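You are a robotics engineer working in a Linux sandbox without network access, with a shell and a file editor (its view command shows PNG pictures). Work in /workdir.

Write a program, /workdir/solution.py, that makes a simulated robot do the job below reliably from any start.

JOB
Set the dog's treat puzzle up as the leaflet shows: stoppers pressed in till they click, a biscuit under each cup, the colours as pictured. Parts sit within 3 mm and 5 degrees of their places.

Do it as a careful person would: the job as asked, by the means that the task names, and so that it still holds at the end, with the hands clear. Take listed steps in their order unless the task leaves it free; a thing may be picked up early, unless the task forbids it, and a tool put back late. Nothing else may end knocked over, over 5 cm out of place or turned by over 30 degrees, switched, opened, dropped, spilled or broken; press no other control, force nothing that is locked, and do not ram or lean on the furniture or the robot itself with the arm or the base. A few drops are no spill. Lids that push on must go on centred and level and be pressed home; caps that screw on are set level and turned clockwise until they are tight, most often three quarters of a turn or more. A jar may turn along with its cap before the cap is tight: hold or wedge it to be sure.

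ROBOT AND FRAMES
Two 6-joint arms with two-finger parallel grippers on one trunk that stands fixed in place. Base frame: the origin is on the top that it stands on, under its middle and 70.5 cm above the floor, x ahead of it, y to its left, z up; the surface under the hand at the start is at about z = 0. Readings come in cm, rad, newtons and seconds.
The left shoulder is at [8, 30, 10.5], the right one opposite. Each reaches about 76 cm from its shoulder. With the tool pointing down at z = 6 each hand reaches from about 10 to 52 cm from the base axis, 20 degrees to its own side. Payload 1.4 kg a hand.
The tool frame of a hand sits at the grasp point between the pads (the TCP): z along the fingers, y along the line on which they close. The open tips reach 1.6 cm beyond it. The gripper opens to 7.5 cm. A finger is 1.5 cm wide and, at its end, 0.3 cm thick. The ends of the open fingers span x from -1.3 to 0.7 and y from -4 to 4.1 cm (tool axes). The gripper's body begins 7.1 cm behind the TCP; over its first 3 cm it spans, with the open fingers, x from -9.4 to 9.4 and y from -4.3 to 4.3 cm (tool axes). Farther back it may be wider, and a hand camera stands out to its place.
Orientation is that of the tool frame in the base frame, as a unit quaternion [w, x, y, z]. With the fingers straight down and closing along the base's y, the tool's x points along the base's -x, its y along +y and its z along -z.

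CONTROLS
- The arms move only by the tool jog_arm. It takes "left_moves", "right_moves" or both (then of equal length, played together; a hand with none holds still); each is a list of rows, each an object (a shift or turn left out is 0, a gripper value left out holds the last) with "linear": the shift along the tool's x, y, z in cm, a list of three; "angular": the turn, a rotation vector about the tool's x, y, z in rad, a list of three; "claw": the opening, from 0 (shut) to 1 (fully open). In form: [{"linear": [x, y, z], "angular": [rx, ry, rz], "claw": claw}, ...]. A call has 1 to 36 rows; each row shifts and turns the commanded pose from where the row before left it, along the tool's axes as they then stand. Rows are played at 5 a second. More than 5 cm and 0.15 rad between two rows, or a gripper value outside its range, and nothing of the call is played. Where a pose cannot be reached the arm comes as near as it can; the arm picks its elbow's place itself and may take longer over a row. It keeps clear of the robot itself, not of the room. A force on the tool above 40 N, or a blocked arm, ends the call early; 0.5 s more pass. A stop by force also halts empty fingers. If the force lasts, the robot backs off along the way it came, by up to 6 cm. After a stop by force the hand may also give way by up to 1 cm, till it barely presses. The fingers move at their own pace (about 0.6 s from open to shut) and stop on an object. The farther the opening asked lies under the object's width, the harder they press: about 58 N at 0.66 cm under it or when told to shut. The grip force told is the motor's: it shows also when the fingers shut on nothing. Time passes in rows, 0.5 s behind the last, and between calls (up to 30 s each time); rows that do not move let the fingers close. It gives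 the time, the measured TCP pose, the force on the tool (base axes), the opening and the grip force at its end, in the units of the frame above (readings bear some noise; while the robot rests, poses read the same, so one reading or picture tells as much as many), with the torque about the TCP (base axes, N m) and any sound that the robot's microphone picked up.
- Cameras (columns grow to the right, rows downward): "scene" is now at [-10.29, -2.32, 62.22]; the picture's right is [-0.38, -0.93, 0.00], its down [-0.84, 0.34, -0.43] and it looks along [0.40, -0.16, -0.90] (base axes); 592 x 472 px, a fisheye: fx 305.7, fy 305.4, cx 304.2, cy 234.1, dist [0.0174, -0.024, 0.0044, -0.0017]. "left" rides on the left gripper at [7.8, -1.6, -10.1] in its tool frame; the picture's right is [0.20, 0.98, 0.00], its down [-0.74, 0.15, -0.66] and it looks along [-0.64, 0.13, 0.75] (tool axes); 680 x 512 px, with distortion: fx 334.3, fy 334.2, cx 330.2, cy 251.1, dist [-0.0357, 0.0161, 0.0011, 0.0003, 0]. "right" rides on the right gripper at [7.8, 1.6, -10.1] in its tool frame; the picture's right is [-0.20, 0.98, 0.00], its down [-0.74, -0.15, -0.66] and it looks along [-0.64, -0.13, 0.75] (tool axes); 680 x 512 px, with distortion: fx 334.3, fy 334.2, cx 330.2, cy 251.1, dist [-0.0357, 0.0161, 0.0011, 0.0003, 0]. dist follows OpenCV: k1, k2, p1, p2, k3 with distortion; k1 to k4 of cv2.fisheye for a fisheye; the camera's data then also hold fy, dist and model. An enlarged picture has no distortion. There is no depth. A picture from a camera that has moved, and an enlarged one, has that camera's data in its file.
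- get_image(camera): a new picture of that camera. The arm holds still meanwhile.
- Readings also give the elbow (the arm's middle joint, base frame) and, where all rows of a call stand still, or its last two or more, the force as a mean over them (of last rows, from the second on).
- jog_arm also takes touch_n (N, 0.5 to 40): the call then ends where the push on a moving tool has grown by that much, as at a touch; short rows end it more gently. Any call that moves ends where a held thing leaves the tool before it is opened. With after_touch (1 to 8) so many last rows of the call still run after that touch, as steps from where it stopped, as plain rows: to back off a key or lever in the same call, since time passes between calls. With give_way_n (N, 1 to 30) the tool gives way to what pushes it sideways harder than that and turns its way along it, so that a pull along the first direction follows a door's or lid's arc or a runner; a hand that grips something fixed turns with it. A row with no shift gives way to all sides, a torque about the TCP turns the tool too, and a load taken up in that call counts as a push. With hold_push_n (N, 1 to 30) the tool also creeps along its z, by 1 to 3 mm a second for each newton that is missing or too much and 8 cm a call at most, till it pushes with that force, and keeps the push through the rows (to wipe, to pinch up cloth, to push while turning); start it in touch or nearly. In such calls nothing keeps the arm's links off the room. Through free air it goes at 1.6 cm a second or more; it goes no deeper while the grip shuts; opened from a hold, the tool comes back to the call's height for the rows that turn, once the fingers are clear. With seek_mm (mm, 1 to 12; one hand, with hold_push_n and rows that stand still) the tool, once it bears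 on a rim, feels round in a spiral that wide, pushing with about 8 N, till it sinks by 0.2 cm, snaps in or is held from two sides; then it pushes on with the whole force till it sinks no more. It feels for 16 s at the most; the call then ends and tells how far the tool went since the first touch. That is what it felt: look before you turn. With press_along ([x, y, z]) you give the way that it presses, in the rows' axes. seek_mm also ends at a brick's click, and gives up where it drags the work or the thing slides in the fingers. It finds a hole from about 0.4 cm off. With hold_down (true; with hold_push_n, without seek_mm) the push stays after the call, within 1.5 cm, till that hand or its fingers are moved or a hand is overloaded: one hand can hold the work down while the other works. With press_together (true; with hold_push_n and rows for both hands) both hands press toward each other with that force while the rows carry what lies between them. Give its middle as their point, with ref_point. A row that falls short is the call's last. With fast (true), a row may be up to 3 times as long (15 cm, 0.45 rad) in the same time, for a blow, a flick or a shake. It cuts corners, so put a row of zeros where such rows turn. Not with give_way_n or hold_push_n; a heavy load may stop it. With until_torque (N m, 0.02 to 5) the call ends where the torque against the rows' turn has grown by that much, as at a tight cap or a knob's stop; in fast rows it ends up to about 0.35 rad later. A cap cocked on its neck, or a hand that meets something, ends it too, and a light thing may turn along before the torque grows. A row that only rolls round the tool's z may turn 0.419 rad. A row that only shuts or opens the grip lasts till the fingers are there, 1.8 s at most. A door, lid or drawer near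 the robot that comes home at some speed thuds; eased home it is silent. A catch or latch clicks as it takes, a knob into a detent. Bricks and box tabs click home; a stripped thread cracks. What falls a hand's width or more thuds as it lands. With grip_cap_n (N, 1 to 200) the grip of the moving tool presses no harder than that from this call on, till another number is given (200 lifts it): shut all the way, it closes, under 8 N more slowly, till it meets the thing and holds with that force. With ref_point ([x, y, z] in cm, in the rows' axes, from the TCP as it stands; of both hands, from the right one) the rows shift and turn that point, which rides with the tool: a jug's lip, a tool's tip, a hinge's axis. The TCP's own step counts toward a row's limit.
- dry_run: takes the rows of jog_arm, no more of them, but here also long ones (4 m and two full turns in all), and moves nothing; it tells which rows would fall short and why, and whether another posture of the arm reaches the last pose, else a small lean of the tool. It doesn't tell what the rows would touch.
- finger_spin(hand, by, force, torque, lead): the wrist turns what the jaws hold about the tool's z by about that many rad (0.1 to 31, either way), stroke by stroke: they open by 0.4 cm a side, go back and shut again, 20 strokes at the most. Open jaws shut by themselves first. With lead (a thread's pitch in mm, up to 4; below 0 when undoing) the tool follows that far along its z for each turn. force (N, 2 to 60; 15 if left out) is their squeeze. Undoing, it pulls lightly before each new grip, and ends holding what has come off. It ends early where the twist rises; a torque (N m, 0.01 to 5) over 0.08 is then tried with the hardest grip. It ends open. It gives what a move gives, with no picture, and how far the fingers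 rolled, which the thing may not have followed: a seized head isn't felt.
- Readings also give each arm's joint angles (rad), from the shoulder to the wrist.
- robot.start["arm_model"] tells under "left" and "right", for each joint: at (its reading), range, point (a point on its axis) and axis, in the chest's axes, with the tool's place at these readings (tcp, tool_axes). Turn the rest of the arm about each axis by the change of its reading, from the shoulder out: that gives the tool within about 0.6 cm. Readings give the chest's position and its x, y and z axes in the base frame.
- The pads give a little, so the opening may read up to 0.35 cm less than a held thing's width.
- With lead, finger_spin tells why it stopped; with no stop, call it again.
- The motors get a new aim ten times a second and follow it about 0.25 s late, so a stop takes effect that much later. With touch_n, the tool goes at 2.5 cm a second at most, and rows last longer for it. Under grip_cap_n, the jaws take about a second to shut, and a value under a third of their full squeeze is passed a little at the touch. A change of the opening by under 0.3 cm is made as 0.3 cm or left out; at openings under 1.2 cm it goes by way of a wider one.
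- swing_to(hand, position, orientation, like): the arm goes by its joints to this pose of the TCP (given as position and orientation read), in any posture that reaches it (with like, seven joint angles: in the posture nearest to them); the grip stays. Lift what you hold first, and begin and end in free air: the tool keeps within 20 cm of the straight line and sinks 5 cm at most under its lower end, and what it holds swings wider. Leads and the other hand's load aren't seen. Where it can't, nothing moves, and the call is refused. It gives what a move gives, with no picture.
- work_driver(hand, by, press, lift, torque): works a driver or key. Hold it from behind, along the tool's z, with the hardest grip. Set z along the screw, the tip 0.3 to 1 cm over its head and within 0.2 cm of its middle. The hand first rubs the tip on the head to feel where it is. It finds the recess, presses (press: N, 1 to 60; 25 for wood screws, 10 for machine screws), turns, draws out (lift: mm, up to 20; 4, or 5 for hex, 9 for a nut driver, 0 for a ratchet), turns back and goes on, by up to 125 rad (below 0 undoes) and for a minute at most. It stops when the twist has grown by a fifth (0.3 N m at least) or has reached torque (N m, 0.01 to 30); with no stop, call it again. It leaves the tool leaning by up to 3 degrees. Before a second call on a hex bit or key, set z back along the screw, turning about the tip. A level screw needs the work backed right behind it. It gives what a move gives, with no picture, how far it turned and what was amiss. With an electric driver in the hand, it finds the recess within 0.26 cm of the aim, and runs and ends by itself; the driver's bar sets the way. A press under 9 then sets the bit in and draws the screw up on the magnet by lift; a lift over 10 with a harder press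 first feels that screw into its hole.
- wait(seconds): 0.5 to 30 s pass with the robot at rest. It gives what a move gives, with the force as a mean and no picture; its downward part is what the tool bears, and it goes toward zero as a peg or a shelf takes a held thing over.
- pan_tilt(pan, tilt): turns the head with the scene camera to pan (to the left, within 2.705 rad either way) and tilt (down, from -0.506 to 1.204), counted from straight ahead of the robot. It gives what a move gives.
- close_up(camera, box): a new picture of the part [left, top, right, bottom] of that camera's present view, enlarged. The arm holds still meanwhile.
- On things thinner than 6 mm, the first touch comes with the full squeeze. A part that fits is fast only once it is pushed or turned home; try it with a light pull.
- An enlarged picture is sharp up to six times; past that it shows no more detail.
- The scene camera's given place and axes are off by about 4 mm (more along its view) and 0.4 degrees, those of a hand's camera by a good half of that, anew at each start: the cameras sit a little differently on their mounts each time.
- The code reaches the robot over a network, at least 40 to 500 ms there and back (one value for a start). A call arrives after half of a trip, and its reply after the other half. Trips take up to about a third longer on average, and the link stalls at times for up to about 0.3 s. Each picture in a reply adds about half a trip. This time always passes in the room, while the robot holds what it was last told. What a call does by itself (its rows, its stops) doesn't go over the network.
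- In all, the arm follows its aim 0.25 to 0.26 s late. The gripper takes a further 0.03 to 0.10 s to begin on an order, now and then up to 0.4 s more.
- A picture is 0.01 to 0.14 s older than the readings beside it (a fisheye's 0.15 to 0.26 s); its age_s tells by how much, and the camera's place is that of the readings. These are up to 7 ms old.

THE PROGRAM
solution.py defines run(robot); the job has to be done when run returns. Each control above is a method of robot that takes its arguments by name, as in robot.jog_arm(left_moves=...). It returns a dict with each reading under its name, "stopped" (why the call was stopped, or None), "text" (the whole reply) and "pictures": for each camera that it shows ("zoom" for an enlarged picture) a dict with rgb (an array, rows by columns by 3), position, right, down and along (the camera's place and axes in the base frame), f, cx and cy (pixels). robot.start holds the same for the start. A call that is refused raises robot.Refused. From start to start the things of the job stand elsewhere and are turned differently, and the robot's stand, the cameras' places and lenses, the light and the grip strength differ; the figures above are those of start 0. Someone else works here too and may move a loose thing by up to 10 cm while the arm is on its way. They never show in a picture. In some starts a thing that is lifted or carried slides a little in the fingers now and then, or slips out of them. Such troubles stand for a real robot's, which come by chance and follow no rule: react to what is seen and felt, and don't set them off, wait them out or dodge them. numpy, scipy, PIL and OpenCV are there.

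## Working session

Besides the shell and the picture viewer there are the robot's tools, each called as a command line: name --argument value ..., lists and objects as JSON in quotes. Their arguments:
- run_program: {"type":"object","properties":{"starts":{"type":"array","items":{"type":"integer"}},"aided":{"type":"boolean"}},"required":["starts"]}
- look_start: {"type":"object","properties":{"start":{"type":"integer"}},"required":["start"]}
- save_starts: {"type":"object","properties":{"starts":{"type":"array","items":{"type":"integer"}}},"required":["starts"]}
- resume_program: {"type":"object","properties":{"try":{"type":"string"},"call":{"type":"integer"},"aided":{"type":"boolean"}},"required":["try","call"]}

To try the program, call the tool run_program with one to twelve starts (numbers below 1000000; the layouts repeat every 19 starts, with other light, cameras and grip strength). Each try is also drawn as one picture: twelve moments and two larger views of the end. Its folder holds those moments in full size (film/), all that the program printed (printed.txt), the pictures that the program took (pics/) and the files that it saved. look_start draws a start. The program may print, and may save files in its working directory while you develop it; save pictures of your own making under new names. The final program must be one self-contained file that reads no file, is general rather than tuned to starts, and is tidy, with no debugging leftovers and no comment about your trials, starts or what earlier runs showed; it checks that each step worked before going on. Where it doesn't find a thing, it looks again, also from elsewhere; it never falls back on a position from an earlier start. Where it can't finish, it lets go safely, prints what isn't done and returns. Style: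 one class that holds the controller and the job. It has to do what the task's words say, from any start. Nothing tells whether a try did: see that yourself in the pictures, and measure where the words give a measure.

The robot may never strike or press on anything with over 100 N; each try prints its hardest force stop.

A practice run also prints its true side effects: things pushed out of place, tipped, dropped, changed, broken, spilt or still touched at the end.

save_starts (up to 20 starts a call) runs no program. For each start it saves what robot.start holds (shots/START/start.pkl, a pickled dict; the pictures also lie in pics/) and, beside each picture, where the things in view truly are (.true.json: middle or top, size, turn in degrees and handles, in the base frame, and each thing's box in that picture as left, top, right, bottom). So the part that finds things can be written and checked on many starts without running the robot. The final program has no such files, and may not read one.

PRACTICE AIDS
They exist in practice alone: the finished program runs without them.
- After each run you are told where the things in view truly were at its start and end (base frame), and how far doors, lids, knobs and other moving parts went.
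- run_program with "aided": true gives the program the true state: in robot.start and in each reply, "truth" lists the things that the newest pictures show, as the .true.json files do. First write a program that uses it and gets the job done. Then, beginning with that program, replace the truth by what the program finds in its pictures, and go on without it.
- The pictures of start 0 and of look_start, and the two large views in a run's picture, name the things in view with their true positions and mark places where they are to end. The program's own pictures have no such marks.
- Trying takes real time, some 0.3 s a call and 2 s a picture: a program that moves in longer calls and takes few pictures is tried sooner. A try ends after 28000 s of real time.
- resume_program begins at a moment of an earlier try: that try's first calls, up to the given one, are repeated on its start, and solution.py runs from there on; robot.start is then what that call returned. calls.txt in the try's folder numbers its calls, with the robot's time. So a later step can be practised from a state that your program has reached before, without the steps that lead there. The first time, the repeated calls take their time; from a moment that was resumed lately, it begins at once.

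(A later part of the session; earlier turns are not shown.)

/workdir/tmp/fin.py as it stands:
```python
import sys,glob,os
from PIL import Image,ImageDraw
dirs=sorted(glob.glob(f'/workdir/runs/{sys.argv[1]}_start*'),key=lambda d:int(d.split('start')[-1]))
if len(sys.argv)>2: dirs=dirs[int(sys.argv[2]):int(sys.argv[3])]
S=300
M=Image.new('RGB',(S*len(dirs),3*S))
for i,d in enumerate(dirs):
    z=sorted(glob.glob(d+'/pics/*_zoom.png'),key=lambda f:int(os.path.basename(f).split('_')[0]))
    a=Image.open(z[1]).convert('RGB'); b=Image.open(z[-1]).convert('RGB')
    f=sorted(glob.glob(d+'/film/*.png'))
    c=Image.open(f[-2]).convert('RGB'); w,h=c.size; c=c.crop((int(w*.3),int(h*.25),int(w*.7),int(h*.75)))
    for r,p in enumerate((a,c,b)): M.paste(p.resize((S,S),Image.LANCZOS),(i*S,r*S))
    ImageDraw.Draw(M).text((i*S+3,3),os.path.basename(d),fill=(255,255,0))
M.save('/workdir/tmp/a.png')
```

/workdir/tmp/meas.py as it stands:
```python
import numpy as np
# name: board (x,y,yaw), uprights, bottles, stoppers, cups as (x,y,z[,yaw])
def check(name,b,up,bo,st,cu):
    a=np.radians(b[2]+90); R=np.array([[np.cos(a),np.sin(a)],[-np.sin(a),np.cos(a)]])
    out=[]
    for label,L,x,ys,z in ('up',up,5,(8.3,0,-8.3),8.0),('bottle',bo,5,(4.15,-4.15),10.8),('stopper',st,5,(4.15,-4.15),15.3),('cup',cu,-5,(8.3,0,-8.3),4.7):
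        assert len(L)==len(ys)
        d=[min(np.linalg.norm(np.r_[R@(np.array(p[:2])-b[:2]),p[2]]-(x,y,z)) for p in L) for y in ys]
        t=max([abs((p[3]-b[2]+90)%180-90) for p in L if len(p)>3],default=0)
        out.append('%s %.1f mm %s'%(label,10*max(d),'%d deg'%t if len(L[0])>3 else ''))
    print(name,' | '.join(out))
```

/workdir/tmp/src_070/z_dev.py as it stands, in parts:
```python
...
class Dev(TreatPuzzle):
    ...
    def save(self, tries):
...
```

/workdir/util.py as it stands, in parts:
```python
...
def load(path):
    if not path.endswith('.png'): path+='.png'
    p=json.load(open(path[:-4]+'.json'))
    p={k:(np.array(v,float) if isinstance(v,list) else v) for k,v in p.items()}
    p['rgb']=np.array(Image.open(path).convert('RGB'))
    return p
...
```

View /workdir/tmp/a.png

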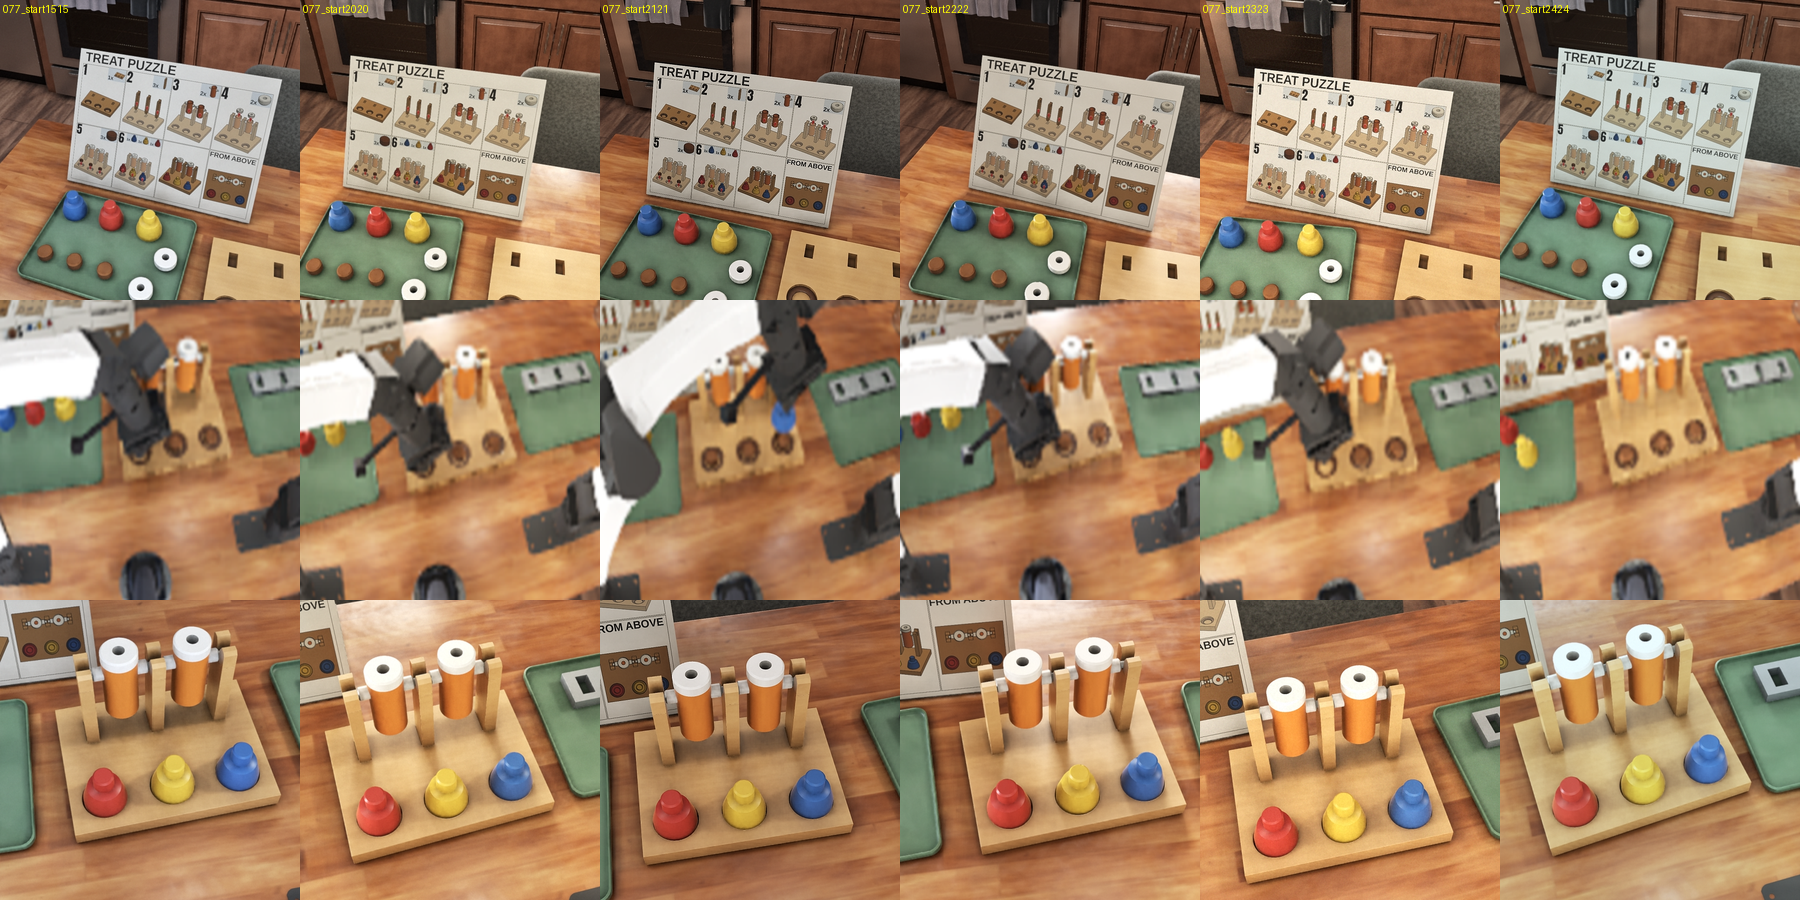

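run_program --starts '[2525,2626,2727,2828,2929,3030,3131]'

```text
start 2525: the program ran to its end; ended at 890 s after 381 calls; force stops 0; side effects: none; picture: runs/078_start2525/film.png
truly, at the start (base frame, cm): puzzle board middle [22.7, -3.2, 1.2], turned -98.0 degrees; puzzle upright middle [31.9, -27.7, 7.6], turned -90.0 degrees; puzzle upright middle [31.9, -35.2, 7.6], turned -90.0 degrees; puzzle upright middle [31.9, -42.7, 7.6], turned -90.0 degrees; treat bottle middle [21.9, -29.0, 4.7], turned -90.0 degrees; hiding cup middle [31.0, 30.4, 3.3], turned -93.0 degrees; dog biscuit middle [19.7, 33.8, 1.3], turned -93.0 degrees; hiding cup middle [30.5, 22.1, 3.3], turned -93.0 degrees; dog biscuit middle [19.3, 27.7, 1.3], turned -93.0 degrees; hiding cup middle [31.5, 38.7, 3.3], turned -93.0 degrees; bottle stopper middle [17.2, 20.2, 1.4], turned -93.0 degrees; bottle stopper middle [24.2, 17.2, 1.4], turned -93.0 degrees; treat puzzle leaflet middle [49.0, 23.0, 13.3], turned -90.0 degrees; upright tray middle [26.7, -35.2, 1.0], turned -90.0 degrees; treat tray middle [24.9, 28.2, 0.6], turned -93.0 degrees; coffee pad middle [35.0, -57.5, 1.8], turned 0.0 degrees
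truly, at the end (base frame, cm): puzzle board middle [22.7, -3.2, 1.2], turned -98.0 degrees; puzzle upright middle [28.9, 4.3, 8.0], turned -98.0 degrees; puzzle upright middle [27.7, -3.9, 8.0], turned -98.0 degrees; puzzle upright middle [26.5, -12.1, 8.0], turned -98.0 degrees; treat bottle middle [28.4, 0.3, 10.8], turned -98.0 degrees; treat bottle middle [27.1, -8.1, 10.8], turned 81.0 degrees; hiding cup middle [19.0, 5.8, 4.7], turned 180.0 degrees; hiding cup middle [17.7, -2.4, 4.7], turned -154.0 degrees; hiding cup middle [16.6, -10.6, 4.7], turned 165.0 degrees; bottle stopper middle [27.1, -8.1, 15.3], turned 162.0 degrees; bottle stopper middle [28.4, 0.3, 15.3], turned -95.0 degrees; coffee mill crank middle [24.0, -73.7, 19.8], turned to 0.0 degrees (shut 0.0, open 360.0); coffee mill drawer middle [21.8, -67.0, 3.2], slid to 0.0 (shut 0.0, open 7.5); coffee mill middle [24.0, -67.0, 8.3], turned -90.0 degrees; cup of coffee beans middle [31.0, -78.0, 3.5], turned 0.0 degrees
truly, parts that move: coffee mill crank turns from 0 (shut) to 360 (open) degrees: 0 at the start, 0 to 0 on the way, 0 at the end; coffee mill drawer slides from 0 (shut) to 75 (open) mm: 0 at the start, 0 to 0 on the way, 0 at the end
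The puzzle is set up.

start 2626: the program ran to its end; ended at 783 s after 376 calls; force stops 0; side effects: none; picture: runs/078_start2626/film.png
truly, at the start (base frame, cm): puzzle board middle [30.2, -5.7, 1.2], turned -92.0 degrees; puzzle upright middle [36.5, -28.7, 7.6], turned -93.0 degrees; puzzle upright middle [36.1, -36.2, 7.6], turned -93.0 degrees; puzzle upright middle [35.7, -43.7, 7.6], turned -93.0 degrees; treat bottle middle [26.4, -29.4, 4.7], turned -93.0 degrees; hiding cup middle [36.8, 31.2, 3.3], turned -93.0 degrees; dog biscuit middle [25.5, 34.5, 1.3], turned -93.0 degrees; hiding cup middle [36.5, 22.9, 3.3], turned -93.0 degrees; dog biscuit middle [25.2, 28.3, 1.3], turned -93.0 degrees; hiding cup middle [37.2, 39.5, 3.3], turned -93.0 degrees; bottle stopper middle [23.2, 20.8, 1.4], turned -93.0 degrees; bottle stopper middle [30.2, 17.9, 1.4], turned -93.0 degrees; treat tray middle [30.7, 28.9, 0.6], turned -93.0 degrees; upright tray middle [30.9, -35.9, 1.0], turned -93.0 degrees; treat puzzle leaflet middle [54.0, 23.0, 13.3], turned -90.0 degrees; coffee dripper middle [50.7, -62.8, 15.9], turned 170.0 degrees
truly, at the end (base frame, cm): puzzle board middle [30.2, -5.7, 1.2], turned -92.0 degrees; puzzle upright middle [35.5, 2.4, 8.0], turned -92.0 degrees; puzzle upright middle [35.2, -5.8, 8.0], turned -92.0 degrees; puzzle upright middle [34.9, -14.2, 8.0], turned -92.0 degrees; treat bottle middle [35.4, -1.7, 10.8], turned -92.0 degrees; treat bottle middle [35.1, -10.1, 10.8], turned 88.0 degrees; hiding cup middle [25.5, 2.8, 4.7], turned -174.0 degrees; hiding cup middle [25.3, -5.5, 4.7], turned 180.0 degrees; hiding cup middle [24.9, -13.7, 4.7], turned -171.0 degrees; bottle stopper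 middle [35.0, -10.1, 15.3], turned 178.0 degrees; bottle stopper middle [35.4, -1.7, 15.3], turned -101.0 degrees; coffee mill crank middle [29.0, -73.7, 19.8], turned to 0.0 degrees (shut 0.0, open 360.0); coffee mill drawer middle [26.8, -67.0, 3.2], slid to 0.0 (shut 0.0, open 7.5); mug middle [24.4, -83.1, 4.6], turned 150.0 degrees; coffee mill middle [29.0, -67.0, 8.3], turned -90.0 degrees
truly, parts that move: coffee mill crank turns from 0 (shut) to 360 (open) degrees: 0 at the start, 0 to 0 on the way, 0 at the end; coffee mill drawer slides from 0 (shut) to 75 (open) mm: 0 at the start, 0 to 0 on the way, 0 at the end
The puzzle is set up.

start 2727: the program ran to its end; ended at 860 s after 377 calls; force stops 0; side effects: none; picture: runs/078_start2727/film.png
truly, at the start (base frame, cm): puzzle board middle [30.5, -9.6, 1.2], turned -91.0 degrees; puzzle upright middle [36.9, -32.7, 7.6], turned -91.0 degrees; puzzle upright middle [36.9, -40.2, 7.6], turned -90.0 degrees; puzzle upright middle [36.9, -47.7, 7.6], turned -90.0 degrees; treat bottle middle [26.9, -34.0, 4.7], turned -90.0 degrees; treat bottle middle [26.9, -46.4, 4.7], turned -90.0 degrees; dog biscuit middle [26.2, 33.7, 1.3], turned -90.0 degrees; hiding cup middle [37.7, 24.7, 3.3], turned -90.0 degrees; dog biscuit middle [26.2, 27.5, 1.3], turned -90.0 degrees; hiding cup middle [37.7, 16.4, 3.3], turned -90.0 degrees; dog biscuit middle [26.2, 21.3, 1.3], turned -90.0 degrees; hiding cup middle [37.7, 33.0, 3.3], turned -90.0 degrees; bottle stopper middle [24.5, 13.7, 1.4], turned -90.0 degrees; bottle stopper middle [31.7, 11.2, 1.4], turned -90.0 degrees; treat tray middle [31.7, 22.2, 0.6], turned -90.0 degrees; upright tray middle [31.7, -40.2, 1.0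], turned -90.0 degrees
truly, at the end (base frame, cm): puzzle board middle [30.5, -9.6, 1.2], turned -91.0 degrees; puzzle upright middle [35.7, -1.4, 8.0], turned -91.0 degrees; puzzle upright middle [35.5, -9.8, 8.0], turned -91.0 degrees; puzzle upright middle [35.3, -18.1, 8.0], turned -91.0 degrees; treat bottle middle [35.6, -5.6, 10.8], turned 89.0 degrees; treat bottle middle [35.4, -14.0, 10.8], turned 89.0 degrees; hiding cup middle [25.6, -1.2, 4.7], turned -159.0 degrees; hiding cup middle [25.4, -9.5, 4.7], turned -139.0 degrees; hiding cup middle [25.3, -17.7, 4.7], turned -177.0 degrees; bottle stopper middle [35.4, -14.0, 15.3], turned -25.0 degrees; bottle stopper middle [35.6, -5.6, 15.3], turned -111.0 degrees; coffee mill crank middle [29.0, -78.7, 19.8], turned to 0.0 degrees (shut 0.0, open 360.0); coffee mill drawer middle [26.8, -72.0, 3.2], slid to 0.0 (shut 0.0, open 7.5); coffee mill middle [29.0, -72.0, 8.3], turned -90.0 degrees; mug middle [24.4, -88.1, 4.6], turned 150.0 degrees
truly, parts that move: coffee mill crank turns from 0 (shut) to 360 (open) degrees: 0 at the start, 0 to 0 on the way, 0 at the end; coffee mill drawer slides from 0 (shut) to 75 (open) mm: 0 at the start, 0 to 0 on the way, 0 at the end
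The puzzle is set up.

start 2828: the program ran to its end; ended at 872 s after 420 calls; force stops 0; side effects: none; picture: runs/078_start2828/film.png
truly, at the start (base frame, cm): puzzle board middle [29.6, -13.5, 1.2], turned -87.0 degrees; puzzle upright middle [35.8, -37.1, 7.6], turned -87.0 degrees; puzzle upright middle [36.1, -44.6, 7.6], turned -87.0 degrees; puzzle upright middle [36.5, -52.1, 7.6], turned -87.0 degrees; treat bottle middle [25.9, -38.8, 4.7], turned -87.0 degrees; treat bottle middle [26.4, -51.3, 4.7], turned -87.0 degrees; dog biscuit middle [25.3, 30.1, 1.3], turned -93.0 degrees; hiding cup middle [36.3, 20.4, 3.3], turned -93.0 degrees; dog biscuit middle [25.0, 23.9, 1.3], turned -93.0 degrees; hiding cup middle [35.8, 12.1, 3.3], turned -93.0 degrees; dog biscuit middle [24.6, 17.7, 1.3], turned -93.0 degrees; hiding cup middle [36.8, 28.7, 3.3], turned -93.0 degrees; bottle stopper middle [22.4, 10.2, 1.4], turned -93.0 degrees; bottle stopper middle [29.5, 7.3, 1.4], turned -93.0 degrees; upright tray middle [30.9, -44.8, 1.0], turned -87.0 degrees; treat tray middle [30.1, 18.3, 0.6], turned -93.0 degrees
truly, at the end (base frame, cm): puzzle board middle [29.6, -13.5, 1.2], turned -87.0 degrees; puzzle upright middle [34.1, -4.9, 8.0], turned -87.0 degrees; puzzle upright middle [34.6, -13.2, 8.0], turned -87.0 degrees; puzzle upright middle [35.0, -21.5, 8.0], turned -87.0 degrees; treat bottle middle [34.3, -9.1, 10.8], turned 93.0 degrees; treat bottle middle [34.8, -17.5, 10.8], turned 93.0 degrees; hiding cup middle [24.0, -5.4, 4.7], turned -154.0 degrees; hiding cup middle [24.5, -13.8, 4.7], turned -134.0 degrees; hiding cup middle [25.2, -22.0, 4.7], turned -168.0 degrees; bottle stopper middle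 [34.8, -17.5, 15.3], turned -22.0 degrees; bottle stopper middle [34.3, -9.1, 15.3], turned -93.0 degrees; coffee mill crank middle [29.0, -83.7, 19.8], turned to 0.0 degrees (shut 0.0, open 360.0); coffee mill drawer middle [26.8, -77.0, 3.2], slid to 0.0 (shut 0.0, open 7.5); coffee mill middle [29.0, -77.0, 8.3], turned -90.0 degrees; mug middle [24.4, -93.1, 4.6], turned 150.0 degrees
truly, parts that move: coffee mill crank turns from 0 (shut) to 360 (open) degrees: 0 at the start, 0 to 0 on the way, 0 at the end; coffee mill drawer slides from 0 (shut) to 75 (open) mm: 0 at the start, 0 to 0 on the way, 0 at the end
The puzzle is set up.

start 2929: the simulator could not run this start; take another

start 3030: the program ran to its end; ended at 861 s after 384 calls; force stops 0; side effects: none; picture: runs/078_start3030/film.png
truly, at the start (base frame, cm): puzzle board middle [30.4, -9.1, 1.2], turned -89.0 degrees; puzzle upright middle [36.9, -32.7, 7.6], turned -90.0 degrees; puzzle upright middle [36.9, -40.2, 7.6], turned -90.0 degrees; puzzle upright middle [36.9, -47.7, 7.6], turned -90.0 degrees; treat bottle middle [26.9, -34.0, 4.7], turned -90.0 degrees; treat bottle middle [26.9, -46.4, 4.7], turned -90.0 degrees; dog biscuit middle [25.3, 34.8, 1.3], turned -90.0 degrees; hiding cup middle [36.9, 25.9, 3.3], turned -90.0 degrees; dog biscuit middle [25.3, 28.6, 1.3], turned -90.0 degrees; hiding cup middle [36.9, 17.6, 3.3], turned -90.0 degrees; dog biscuit middle [25.4, 22.4, 1.3], turned -90.0 degrees; hiding cup middle [36.8, 34.2, 3.3], turned -90.0 degrees; bottle stopper middle [23.8, 14.8, 1.4], turned -90.0 degrees; bottle stopper middle [31.0, 12.3, 1.4], turned -90.0 degrees; upright tray middle [31.7, -40.2, 1.0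], turned -90.0 degrees; treat tray middle [30.9, 23.3, 0.6], turned -90.0 degrees
truly, at the end (base frame, cm): puzzle board middle [30.4, -9.1, 1.2], turned -89.0 degrees; puzzle upright middle [35.3, -0.8, 8.0], turned -89.0 degrees; puzzle upright middle [35.4, -9.1, 8.0], turned -89.0 degrees; puzzle upright middle [35.5, -17.4, 8.0], turned -90.0 degrees; treat bottle middle [35.4, -4.9, 10.8], turned 91.0 degrees; treat bottle middle [35.5, -13.3, 10.8], turned 90.0 degrees; hiding cup middle [25.3, -0.8, 4.7], turned -149.0 degrees; hiding cup middle [25.5, -9.2, 4.7], turned -134.0 degrees; hiding cup middle [25.5, -17.5, 4.7], turned -170.0 degrees; bottle stopper middle [35.5, -13.3, 15.3], turned -18.0 degrees; bottle stopper middle [35.4, -4.9, 15.3], turned -98.0 degrees; coffee mill crank middle [29.0, -78.7, 19.8], turned to 0.0 degrees (shut 0.0, open 360.0); coffee mill drawer middle [26.8, -72.0, 3.2], slid to 0.0 (shut 0.0, open 7.5); coffee mill middle [29.0, -72.0, 8.3], turned -90.0 degrees; mug middle [24.4, -88.1, 4.6], turned 150.0 degrees
truly, parts that move: coffee mill crank turns from 0 (shut) to 360 (open) degrees: 0 at the start, 0 to 0 on the way, 0 at the end; coffee mill drawer slides from 0 (shut) to 75 (open) mm: 0 at the start, 0 to 0 on the way, 0 at the end
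The puzzle is set up.

start 3131: the program ran to its end; ended at 934 s after 414 calls; force stops 0; side effects: none; picture: runs/078_start3131/film.png
truly, at the start (base frame, cm): puzzle board middle [31.5, -10.5, 1.2], turned -91.0 degrees; puzzle upright middle [35.4, -33.5, 7.6], turned -87.0 degrees; puzzle upright middle [35.7, -41.0, 7.6], turned -87.0 degrees; puzzle upright middle [36.1, -48.5, 7.6], turned -87.0 degrees; treat bottle middle [25.4, -35.3, 4.7], turned -87.0 degrees; dog biscuit middle [25.8, 36.1, 1.3], turned -92.0 degrees; hiding cup middle [37.0, 26.7, 3.3], turned -92.0 degrees; dog biscuit middle [25.6, 29.9, 1.3], turned -92.0 degrees; hiding cup middle [36.8, 18.4, 3.3], turned -92.0 degrees; dog biscuit middle [25.4, 23.7, 1.3], turned -92.0 degrees; hiding cup middle [37.3, 35.0, 3.3], turned -92.0 degrees; bottle stopper middle [23.5, 16.1, 1.4], turned -92.0 degrees; bottle stopper middle [30.6, 13.4, 1.4], turned -92.0 degrees; treat tray middle [31.0, 24.4, 0.6], turned -92.0 degrees; upright tray middle [30.5, -41.2, 1.0], turned -87.0 degrees; treat puzzle leaflet middle [54.0, 18.0, 13.3], turned -90.0 degrees
truly, at the end (base frame, cm): puzzle board middle [31.5, -10.5, 1.2], turned -91.0 degrees; puzzle upright middle [36.6, -2.3, 8.0], turned -91.0 degrees; puzzle upright middle [36.5, -10.6, 8.0], turned -92.0 degrees; puzzle upright middle [36.3, -18.9, 8.0], turned -91.0 degrees; treat bottle middle [36.6, -6.5, 10.8], turned 89.0 degrees; treat bottle middle [36.4, -14.7, 10.8], turned 89.0 degrees; hiding cup middle [26.7, -2.2, 4.7], turned -158.0 degrees; hiding cup middle [26.5, -10.4, 4.7], turned -151.0 degrees; hiding cup middle [26.5, -18.7, 4.7], turned -173.0 degrees; bottle stopper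 middle [36.5, -14.7, 15.3], turned -174.0 degrees; bottle stopper middle [36.6, -6.5, 15.3], turned -101.0 degrees; coffee mill crank middle [29.0, -78.7, 19.8], turned to 0.0 degrees (shut 0.0, open 360.0); coffee mill drawer middle [26.8, -72.0, 3.2], slid to 0.0 (shut 0.0, open 7.5); coffee mill middle [29.0, -72.0, 8.3], turned -90.0 degrees; mug middle [24.4, -88.1, 4.6], turned 150.0 degrees
truly, parts that move: coffee mill crank turns from 0 (shut) to 360 (open) degrees: 0 at the start, 0 to 0 on the way, 0 at the end; coffee mill drawer slides from 0 (shut) to 75 (open) mm: 0 at the start, 0 to 0 on the way, 0 at the end
Setback: the biscuit has moved
The puzzle is set up.
```

```bash
cd /workdir/tmp && cat > m078.py <<'EOF'
from meas import check
check(2525,(22.7,-3.2,-98),[(28.9,4.3,8,-98),(27.7,-3.9,8,-98),(26.5,-12.1,8,-98)],[(28.4,.3,10.8,-98),(27.1,-8.1,10.8,81)],[(27.1,-8.1,15.3),(28.4,.3,15.3)],[(19,5.8,4.7),(17.7,-2.4,4.7),(16.6,-10.6,4.7)])
check(2626,(30.2,-5.7,-92),[(35.5,2.4,8,-92),(35.2,-5.8,8,-92),(34.9,-14.2,8,-92)],[(35.4,-1.7,10.8,-92),(35.1,-10.1,10.8,88)],[(35,-10.1,15.3),(35.4,-1.7,15.3)],[(25.5,2.8,4.7),(25.3,-5.5,4.7),(24.9,-13.7,4.7)])
check(2727,(30.5,-9.6,-91),[(35.7,-1.4,8,-91),(35.5,-9.8,8,-91),(35.3,-18.1,8,-91)],[(35.6,-5.6,10.8,89),(35.4,-14,10.8,89)],[(35.4,-14,15.3),(35.6,-5.6,15.3)],[(25.6,-1.2,4.7),(25.4,-9.5,4.7),(25.3,-17.7,4.7)])
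check(2828,(29.6,-13.5,-87),[(34.1,-4.9,8,-87),(34.6,-13.2,8,-87),(35,-21.5,8,-87)],[(34.3,-9.1,10.8,93),(34.8,-17.5,10.8,93)],[(34.8,-17.5,15.3),(34.3,-9.1,15.3)],[(24,-5.4,4.7),(24.5,-13.8,4.7),(25.2,-22,4.7)])
check(3030,(30.4,-9.1,-89),[(35.3,-.8,8,-89),(35.4,-9.1,8,-89),(35.5,-17.4,8,-90)],[(35.4,-4.9,10.8,91),(35.5,-13.3,10.8,90)],[(35.5,-13.3,15.3),(35.4,-4.9,15.3)],[(25.3,-.8,4.7),(25.5,-9.2,4.7),(25.5,-17.5,4.7)])
check(3131,(31.5,-10.5,-91),[(36.6,-2.3,8,-91),(36.5,-10.6,8,-92),(36.3,-18.9,8,-91)],[(36.6,-6.5,10.8,89),(36.4,-14.7,10.8,89)],[(36.5,-14.7,15.3),(36.6,-6.5,15.3)],[(26.7,-2.2,4.7),(26.5,-10.4,4.7),(26.5,-18.7,4.7)])
EOF
python3 m078.py; cd ..; ls -d runs/078*; python3 tmp/fin.py 078; tail -5 runs/078_start3131/calls.txt | cut -c1-200; cmp solution.py runs/078_start3131/solution.py
```

```text
2525 up 1.0 mm 0 deg | bottle 1.9 mm 1 deg | stopper 1.9 mm  | cup 1.3 mm 
2626 up 0.7 mm 0 deg | bottle 0.9 mm 0 deg | stopper 0.9 mm  | cup 1.2 mm 
2727 up 1.3 mm 0 deg | bottle 1.7 mm 0 deg | stopper 1.7 mm  | cup 1.2 mm 
2828 up 0.8 mm 0 deg | bottle 1.2 mm 0 deg | stopper 1.2 mm  | cup 1.9 mm 
3030 up 1.0 mm 1 deg | bottle 1.4 mm 1 deg | stopper 1.4 mm  | cup 1.0 mm 
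3131 up 0.6 mm 1 deg | bottle 0.7 mm 0 deg | stopper 0.8 mm  | cup 1.4 mm 
runs/078_start2525
runs/078_start2626
runs/078_start2727
runs/078_start2828
runs/078_start3030
runs/078_start3131
410 929.5 s jog_arm
411 930.6 s pan_tilt
412 930.8 s close_up
413 933.6 s pan_tilt
414 933.7 s close_up
```

View /workdir/tmp/a.png

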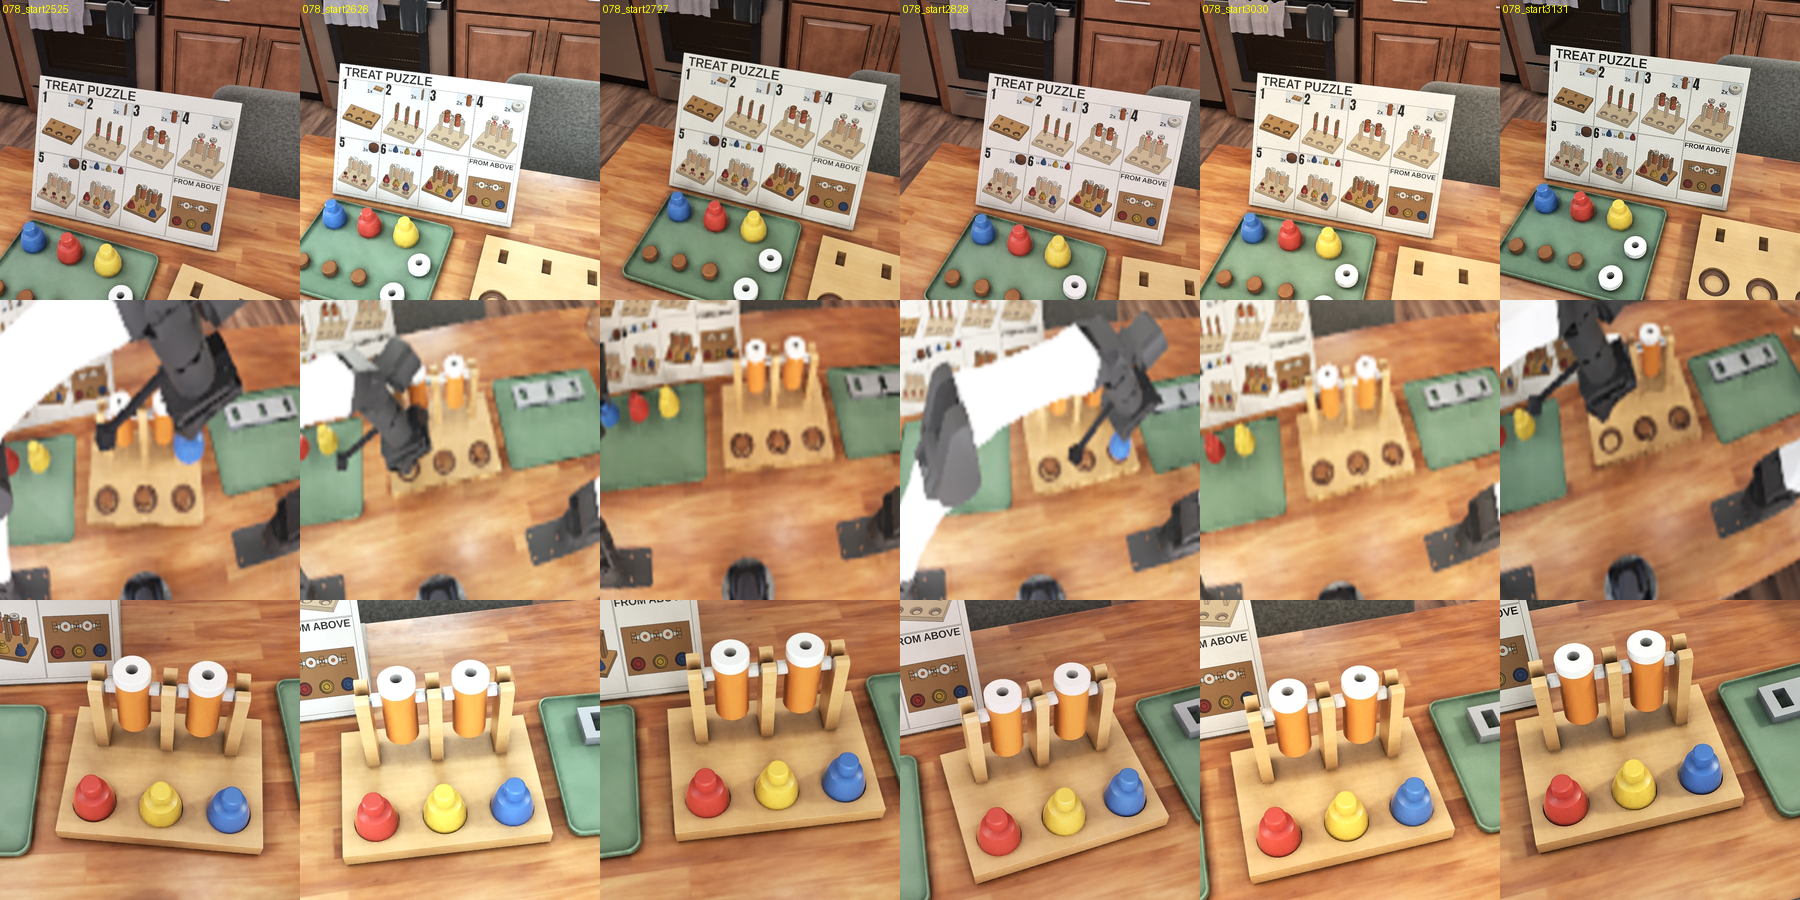

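```bash
cd /workdir && cat > tmp/bis.py <<'EOF'
import glob,os,json
import numpy as np
from PIL import Image,ImageDraw
dirs=sorted(glob.glob('/workdir/runs/07[78]_start*'),key=lambda d:int(d.split('start')[-1]))
W,H=450,339
M=Image.new('RGB',(4*W,3*H))
for i,d in enumerate(dirs):
    fs=sorted(glob.glob(d+'/pics/*_left.png')+glob.glob(d+'/pics/*_right.png'),key=lambda f:int(os.path.basename(f).split('_')[0]))
    info=[]
    for f in fs[-40:]:
        j=json.load(open(f[:-4]+'.json')); info.append((f,np.array(j['position'])))
    # the picture over the board that follows the last picture over the tray
    last=max(k for k,(f,p) in enumerate(info) if p[1]>20)
    f=info[last+1][0]
    M.paste(Image.open(f).convert('RGB').resize((W,H),Image.LANCZOS),(i%4*W,i//4*H))
    ImageDraw.Draw(M).text((i%4*W+3,i//4*H+3),os.path.basename(d)+' '+os.path.basename(f),fill=(255,255,0))
M.save('/workdir/tmp/a.png')
EOF
python3 tmp/bis.py; grep -n "pan_tilt" runs/078_start3131/calls.txt | tr '\n' ';'; echo; grep -n "pan_tilt" runs/077_start2222/calls.txt | tr '\n' ';'
```

```text
6:6 22.8 s pan_tilt;8:8 26.3 s pan_tilt;10:10 29.2 s pan_tilt;12:12 31.5 s pan_tilt;14:14 33.3 s pan_tilt;34:34 137.3 s pan_tilt;233:233 564.4 s pan_tilt;235:235 567.5 s pan_tilt;237:237 577.2 s pan_tilt;239:239 579.6 s pan_tilt;241:241 581.4 s pan_tilt;411:411 930.6 s pan_tilt;413:413 933.6 s pan_tilt;
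6:6 22.9 s pan_tilt;8:8 26.3 s pan_tilt;10:10 29.0 s pan_tilt;12:12 31.3 s pan_tilt;14:14 33.2 s pan_tilt;34:34 137.5 s pan_tilt;219:219 571.0 s pan_tilt;221:221 574.1 s pan_tilt;223:223 584.2 s pan_tilt;225:225 586.5 s pan_tilt;227:227 588.4 s pan_tilt;401:401 901.7 s pan_tilt;403:403 904.8 s pan_tilt;
```

View /workdir/tmp/a.png

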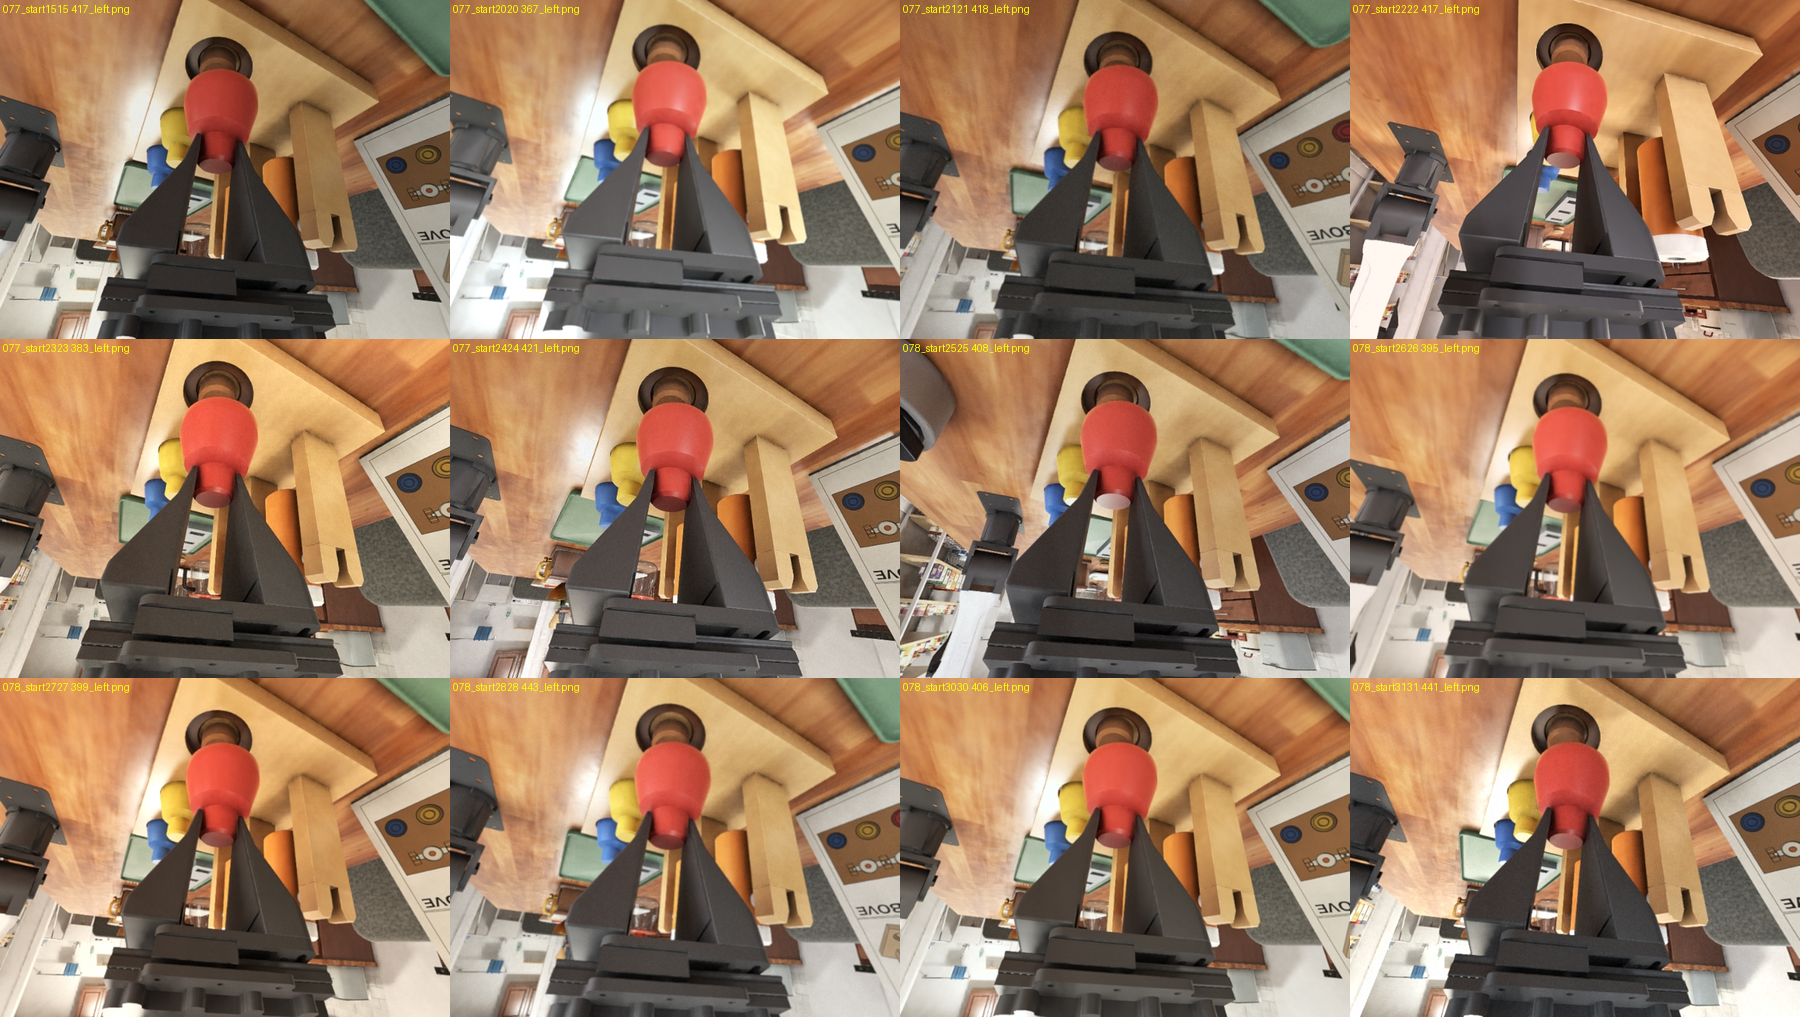

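```bash
cd /workdir && sed -n 218,234p runs/078_start3131/calls.txt | tr '\n' ';'; echo; sed -n 208,220p runs/077_start2222/calls.txt | tr '\n' ';'; echo; cat > tmp/sb.py <<'EOF'
import glob,os
from PIL import Image,ImageDraw
M=Image.new('RGB',(4*450,2*339))
for r,d in enumerate(['runs/078_start3131','runs/077_start2222']):
    fs=sorted(glob.glob(d+'/pics/*.png'),key=lambda f:int(os.path.basename(f).split('_')[0]))
    z=[k for k,f in enumerate(fs) if f.endswith('zoom.png')]
    k=z[6]
    hand=[f for f in fs[:k] if f.endswith(('left.png','right.png'))][-2:]
    for c,f in enumerate(hand+[fs[z[7]],fs[z[8]]]):
        im=Image.open(f).convert('RGB'); im.thumbnail((450,339)); M.paste(im,(c*450,r*339))
        ImageDraw.Draw(M).text((c*450+3,r*339+3),f[5:],fill=(255,255,0))
M.save('tmp/a.png')
EOF
python3 tmp/sb.py
```

```text
218 528.0 s jog_arm;219 529.5 s jog_arm;220 532.8 s jog_arm;221 534.2 s jog_arm;222 535.7 s jog_arm;223 535.9 s get_image;224 545.8 s jog_arm;225 546.0 s get_image;226 547.3 s jog_arm;227 549.0 s jog_arm;228 549.1 s get_image;229 550.8 s jog_arm;230 553.9 s jog_arm;231 561.8 s jog_arm;232 563.3 s jog_arm;233 564.4 s pan_tilt;234 564.6 s close_up;
208 544.9 s jog_arm;209 546.5 s jog_arm;210 548.2 s jog_arm;211 550.5 s jog_arm;212 551.9 s jog_arm;213 553.2 s jog_arm;214 553.4 s get_image;215 556.2 s jog_arm;216 557.3 s jog_arm;217 565.5 s jog_arm;218 569.8 s jog_arm;219 571.0 s pan_tilt;220 571.2 s close_up;
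```

View /workdir/tmp/a.png

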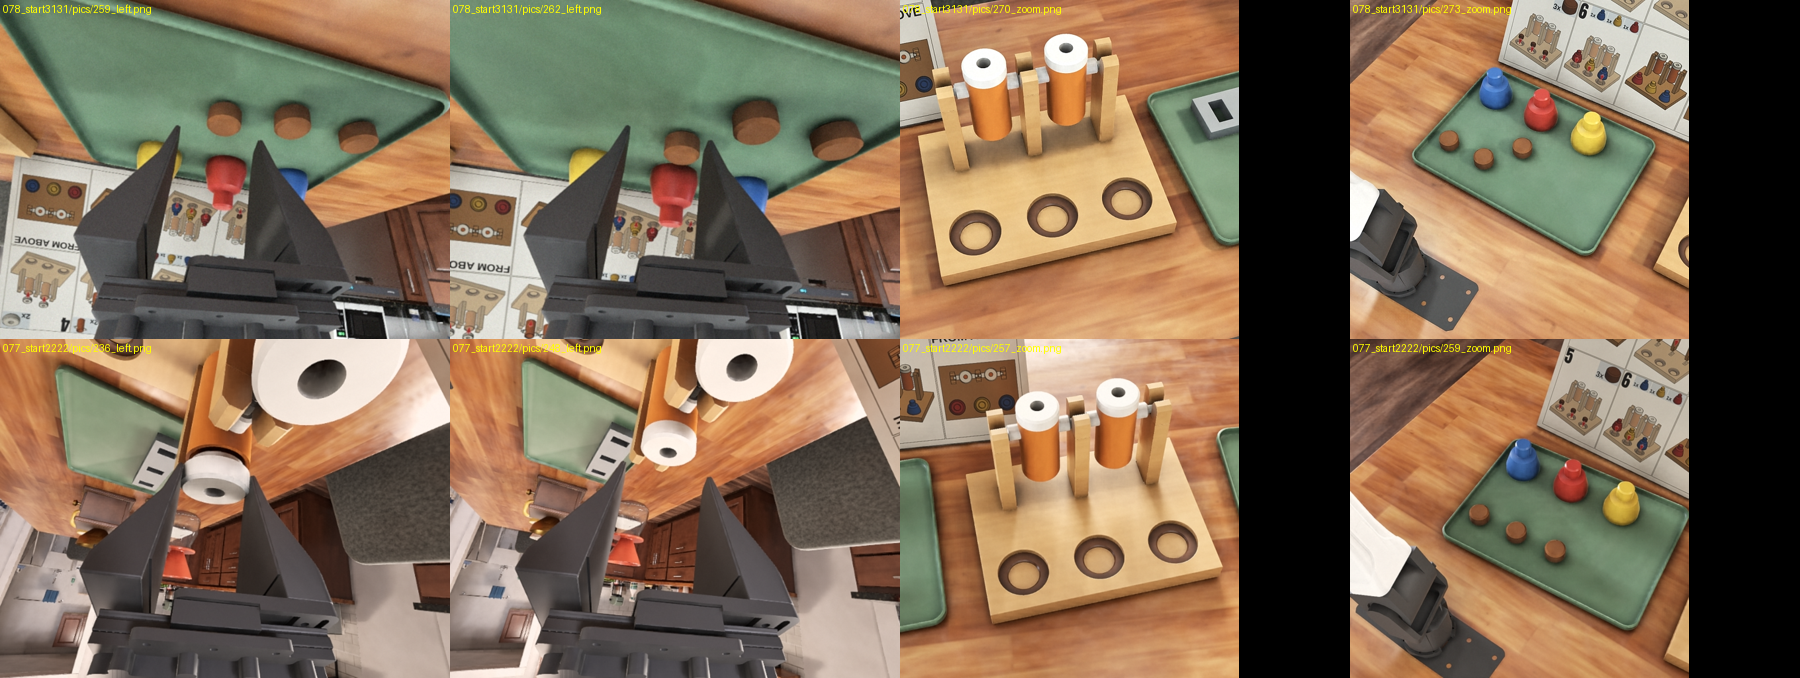

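```bash
cd /workdir && cmp solution.py tmp/final_077.py && cmp solution.py runs/077_start2020/solution.py && echo same; sed -n 1,25p solution.py; grep -nE "^class |^def run|open\(|pickle|truth|\.save|imwrite|print\(" solution.py; grep -niE "#.*(trial|start [0-9]|earlier run|debug|todo)" solution.py
```

```text
same
"""Sets up the dog's treat puzzle in the leaflet's order: uprights, bottles, stoppers, biscuits, cups.

Lengths are in cm and poses are 4x4 matrices. Every part has a solid model. Its pose is measured by
fitting the model's edges to a picture; a held part and its seat are measured in the same picture,
so the errors of the arm and of the camera's mount drop out of the last correction.
"""
from collections import Counter
from contextlib import suppress
from functools import lru_cache
from itertools import islice, permutations, product
from types import SimpleNamespace

import cv2
import numpy as np
from scipy.optimize import least_squares
from scipy.spatial import ConvexHull
from scipy.spatial.transform import Rotation

X, Y, Z = np.eye(3)
DEG = np.pi / 180


# ---------------------------------------------------------------- poses

def pose(rotation=None, position=(0, 0, 0)):
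998:class TreatPuzzle:
1396:                print(f"Setback: a {item.kind.name} is no longer in its place")
1723:                print(f"Setback: {setback}")
1774:                print(f"Setback: {setback}")
1784:            print("The puzzle is set up.")
1789:            print(f"Given up: {reason}. Not in place: {', '.join(names) or 'nothing that is known'}.")
1792:def run(robot):
```

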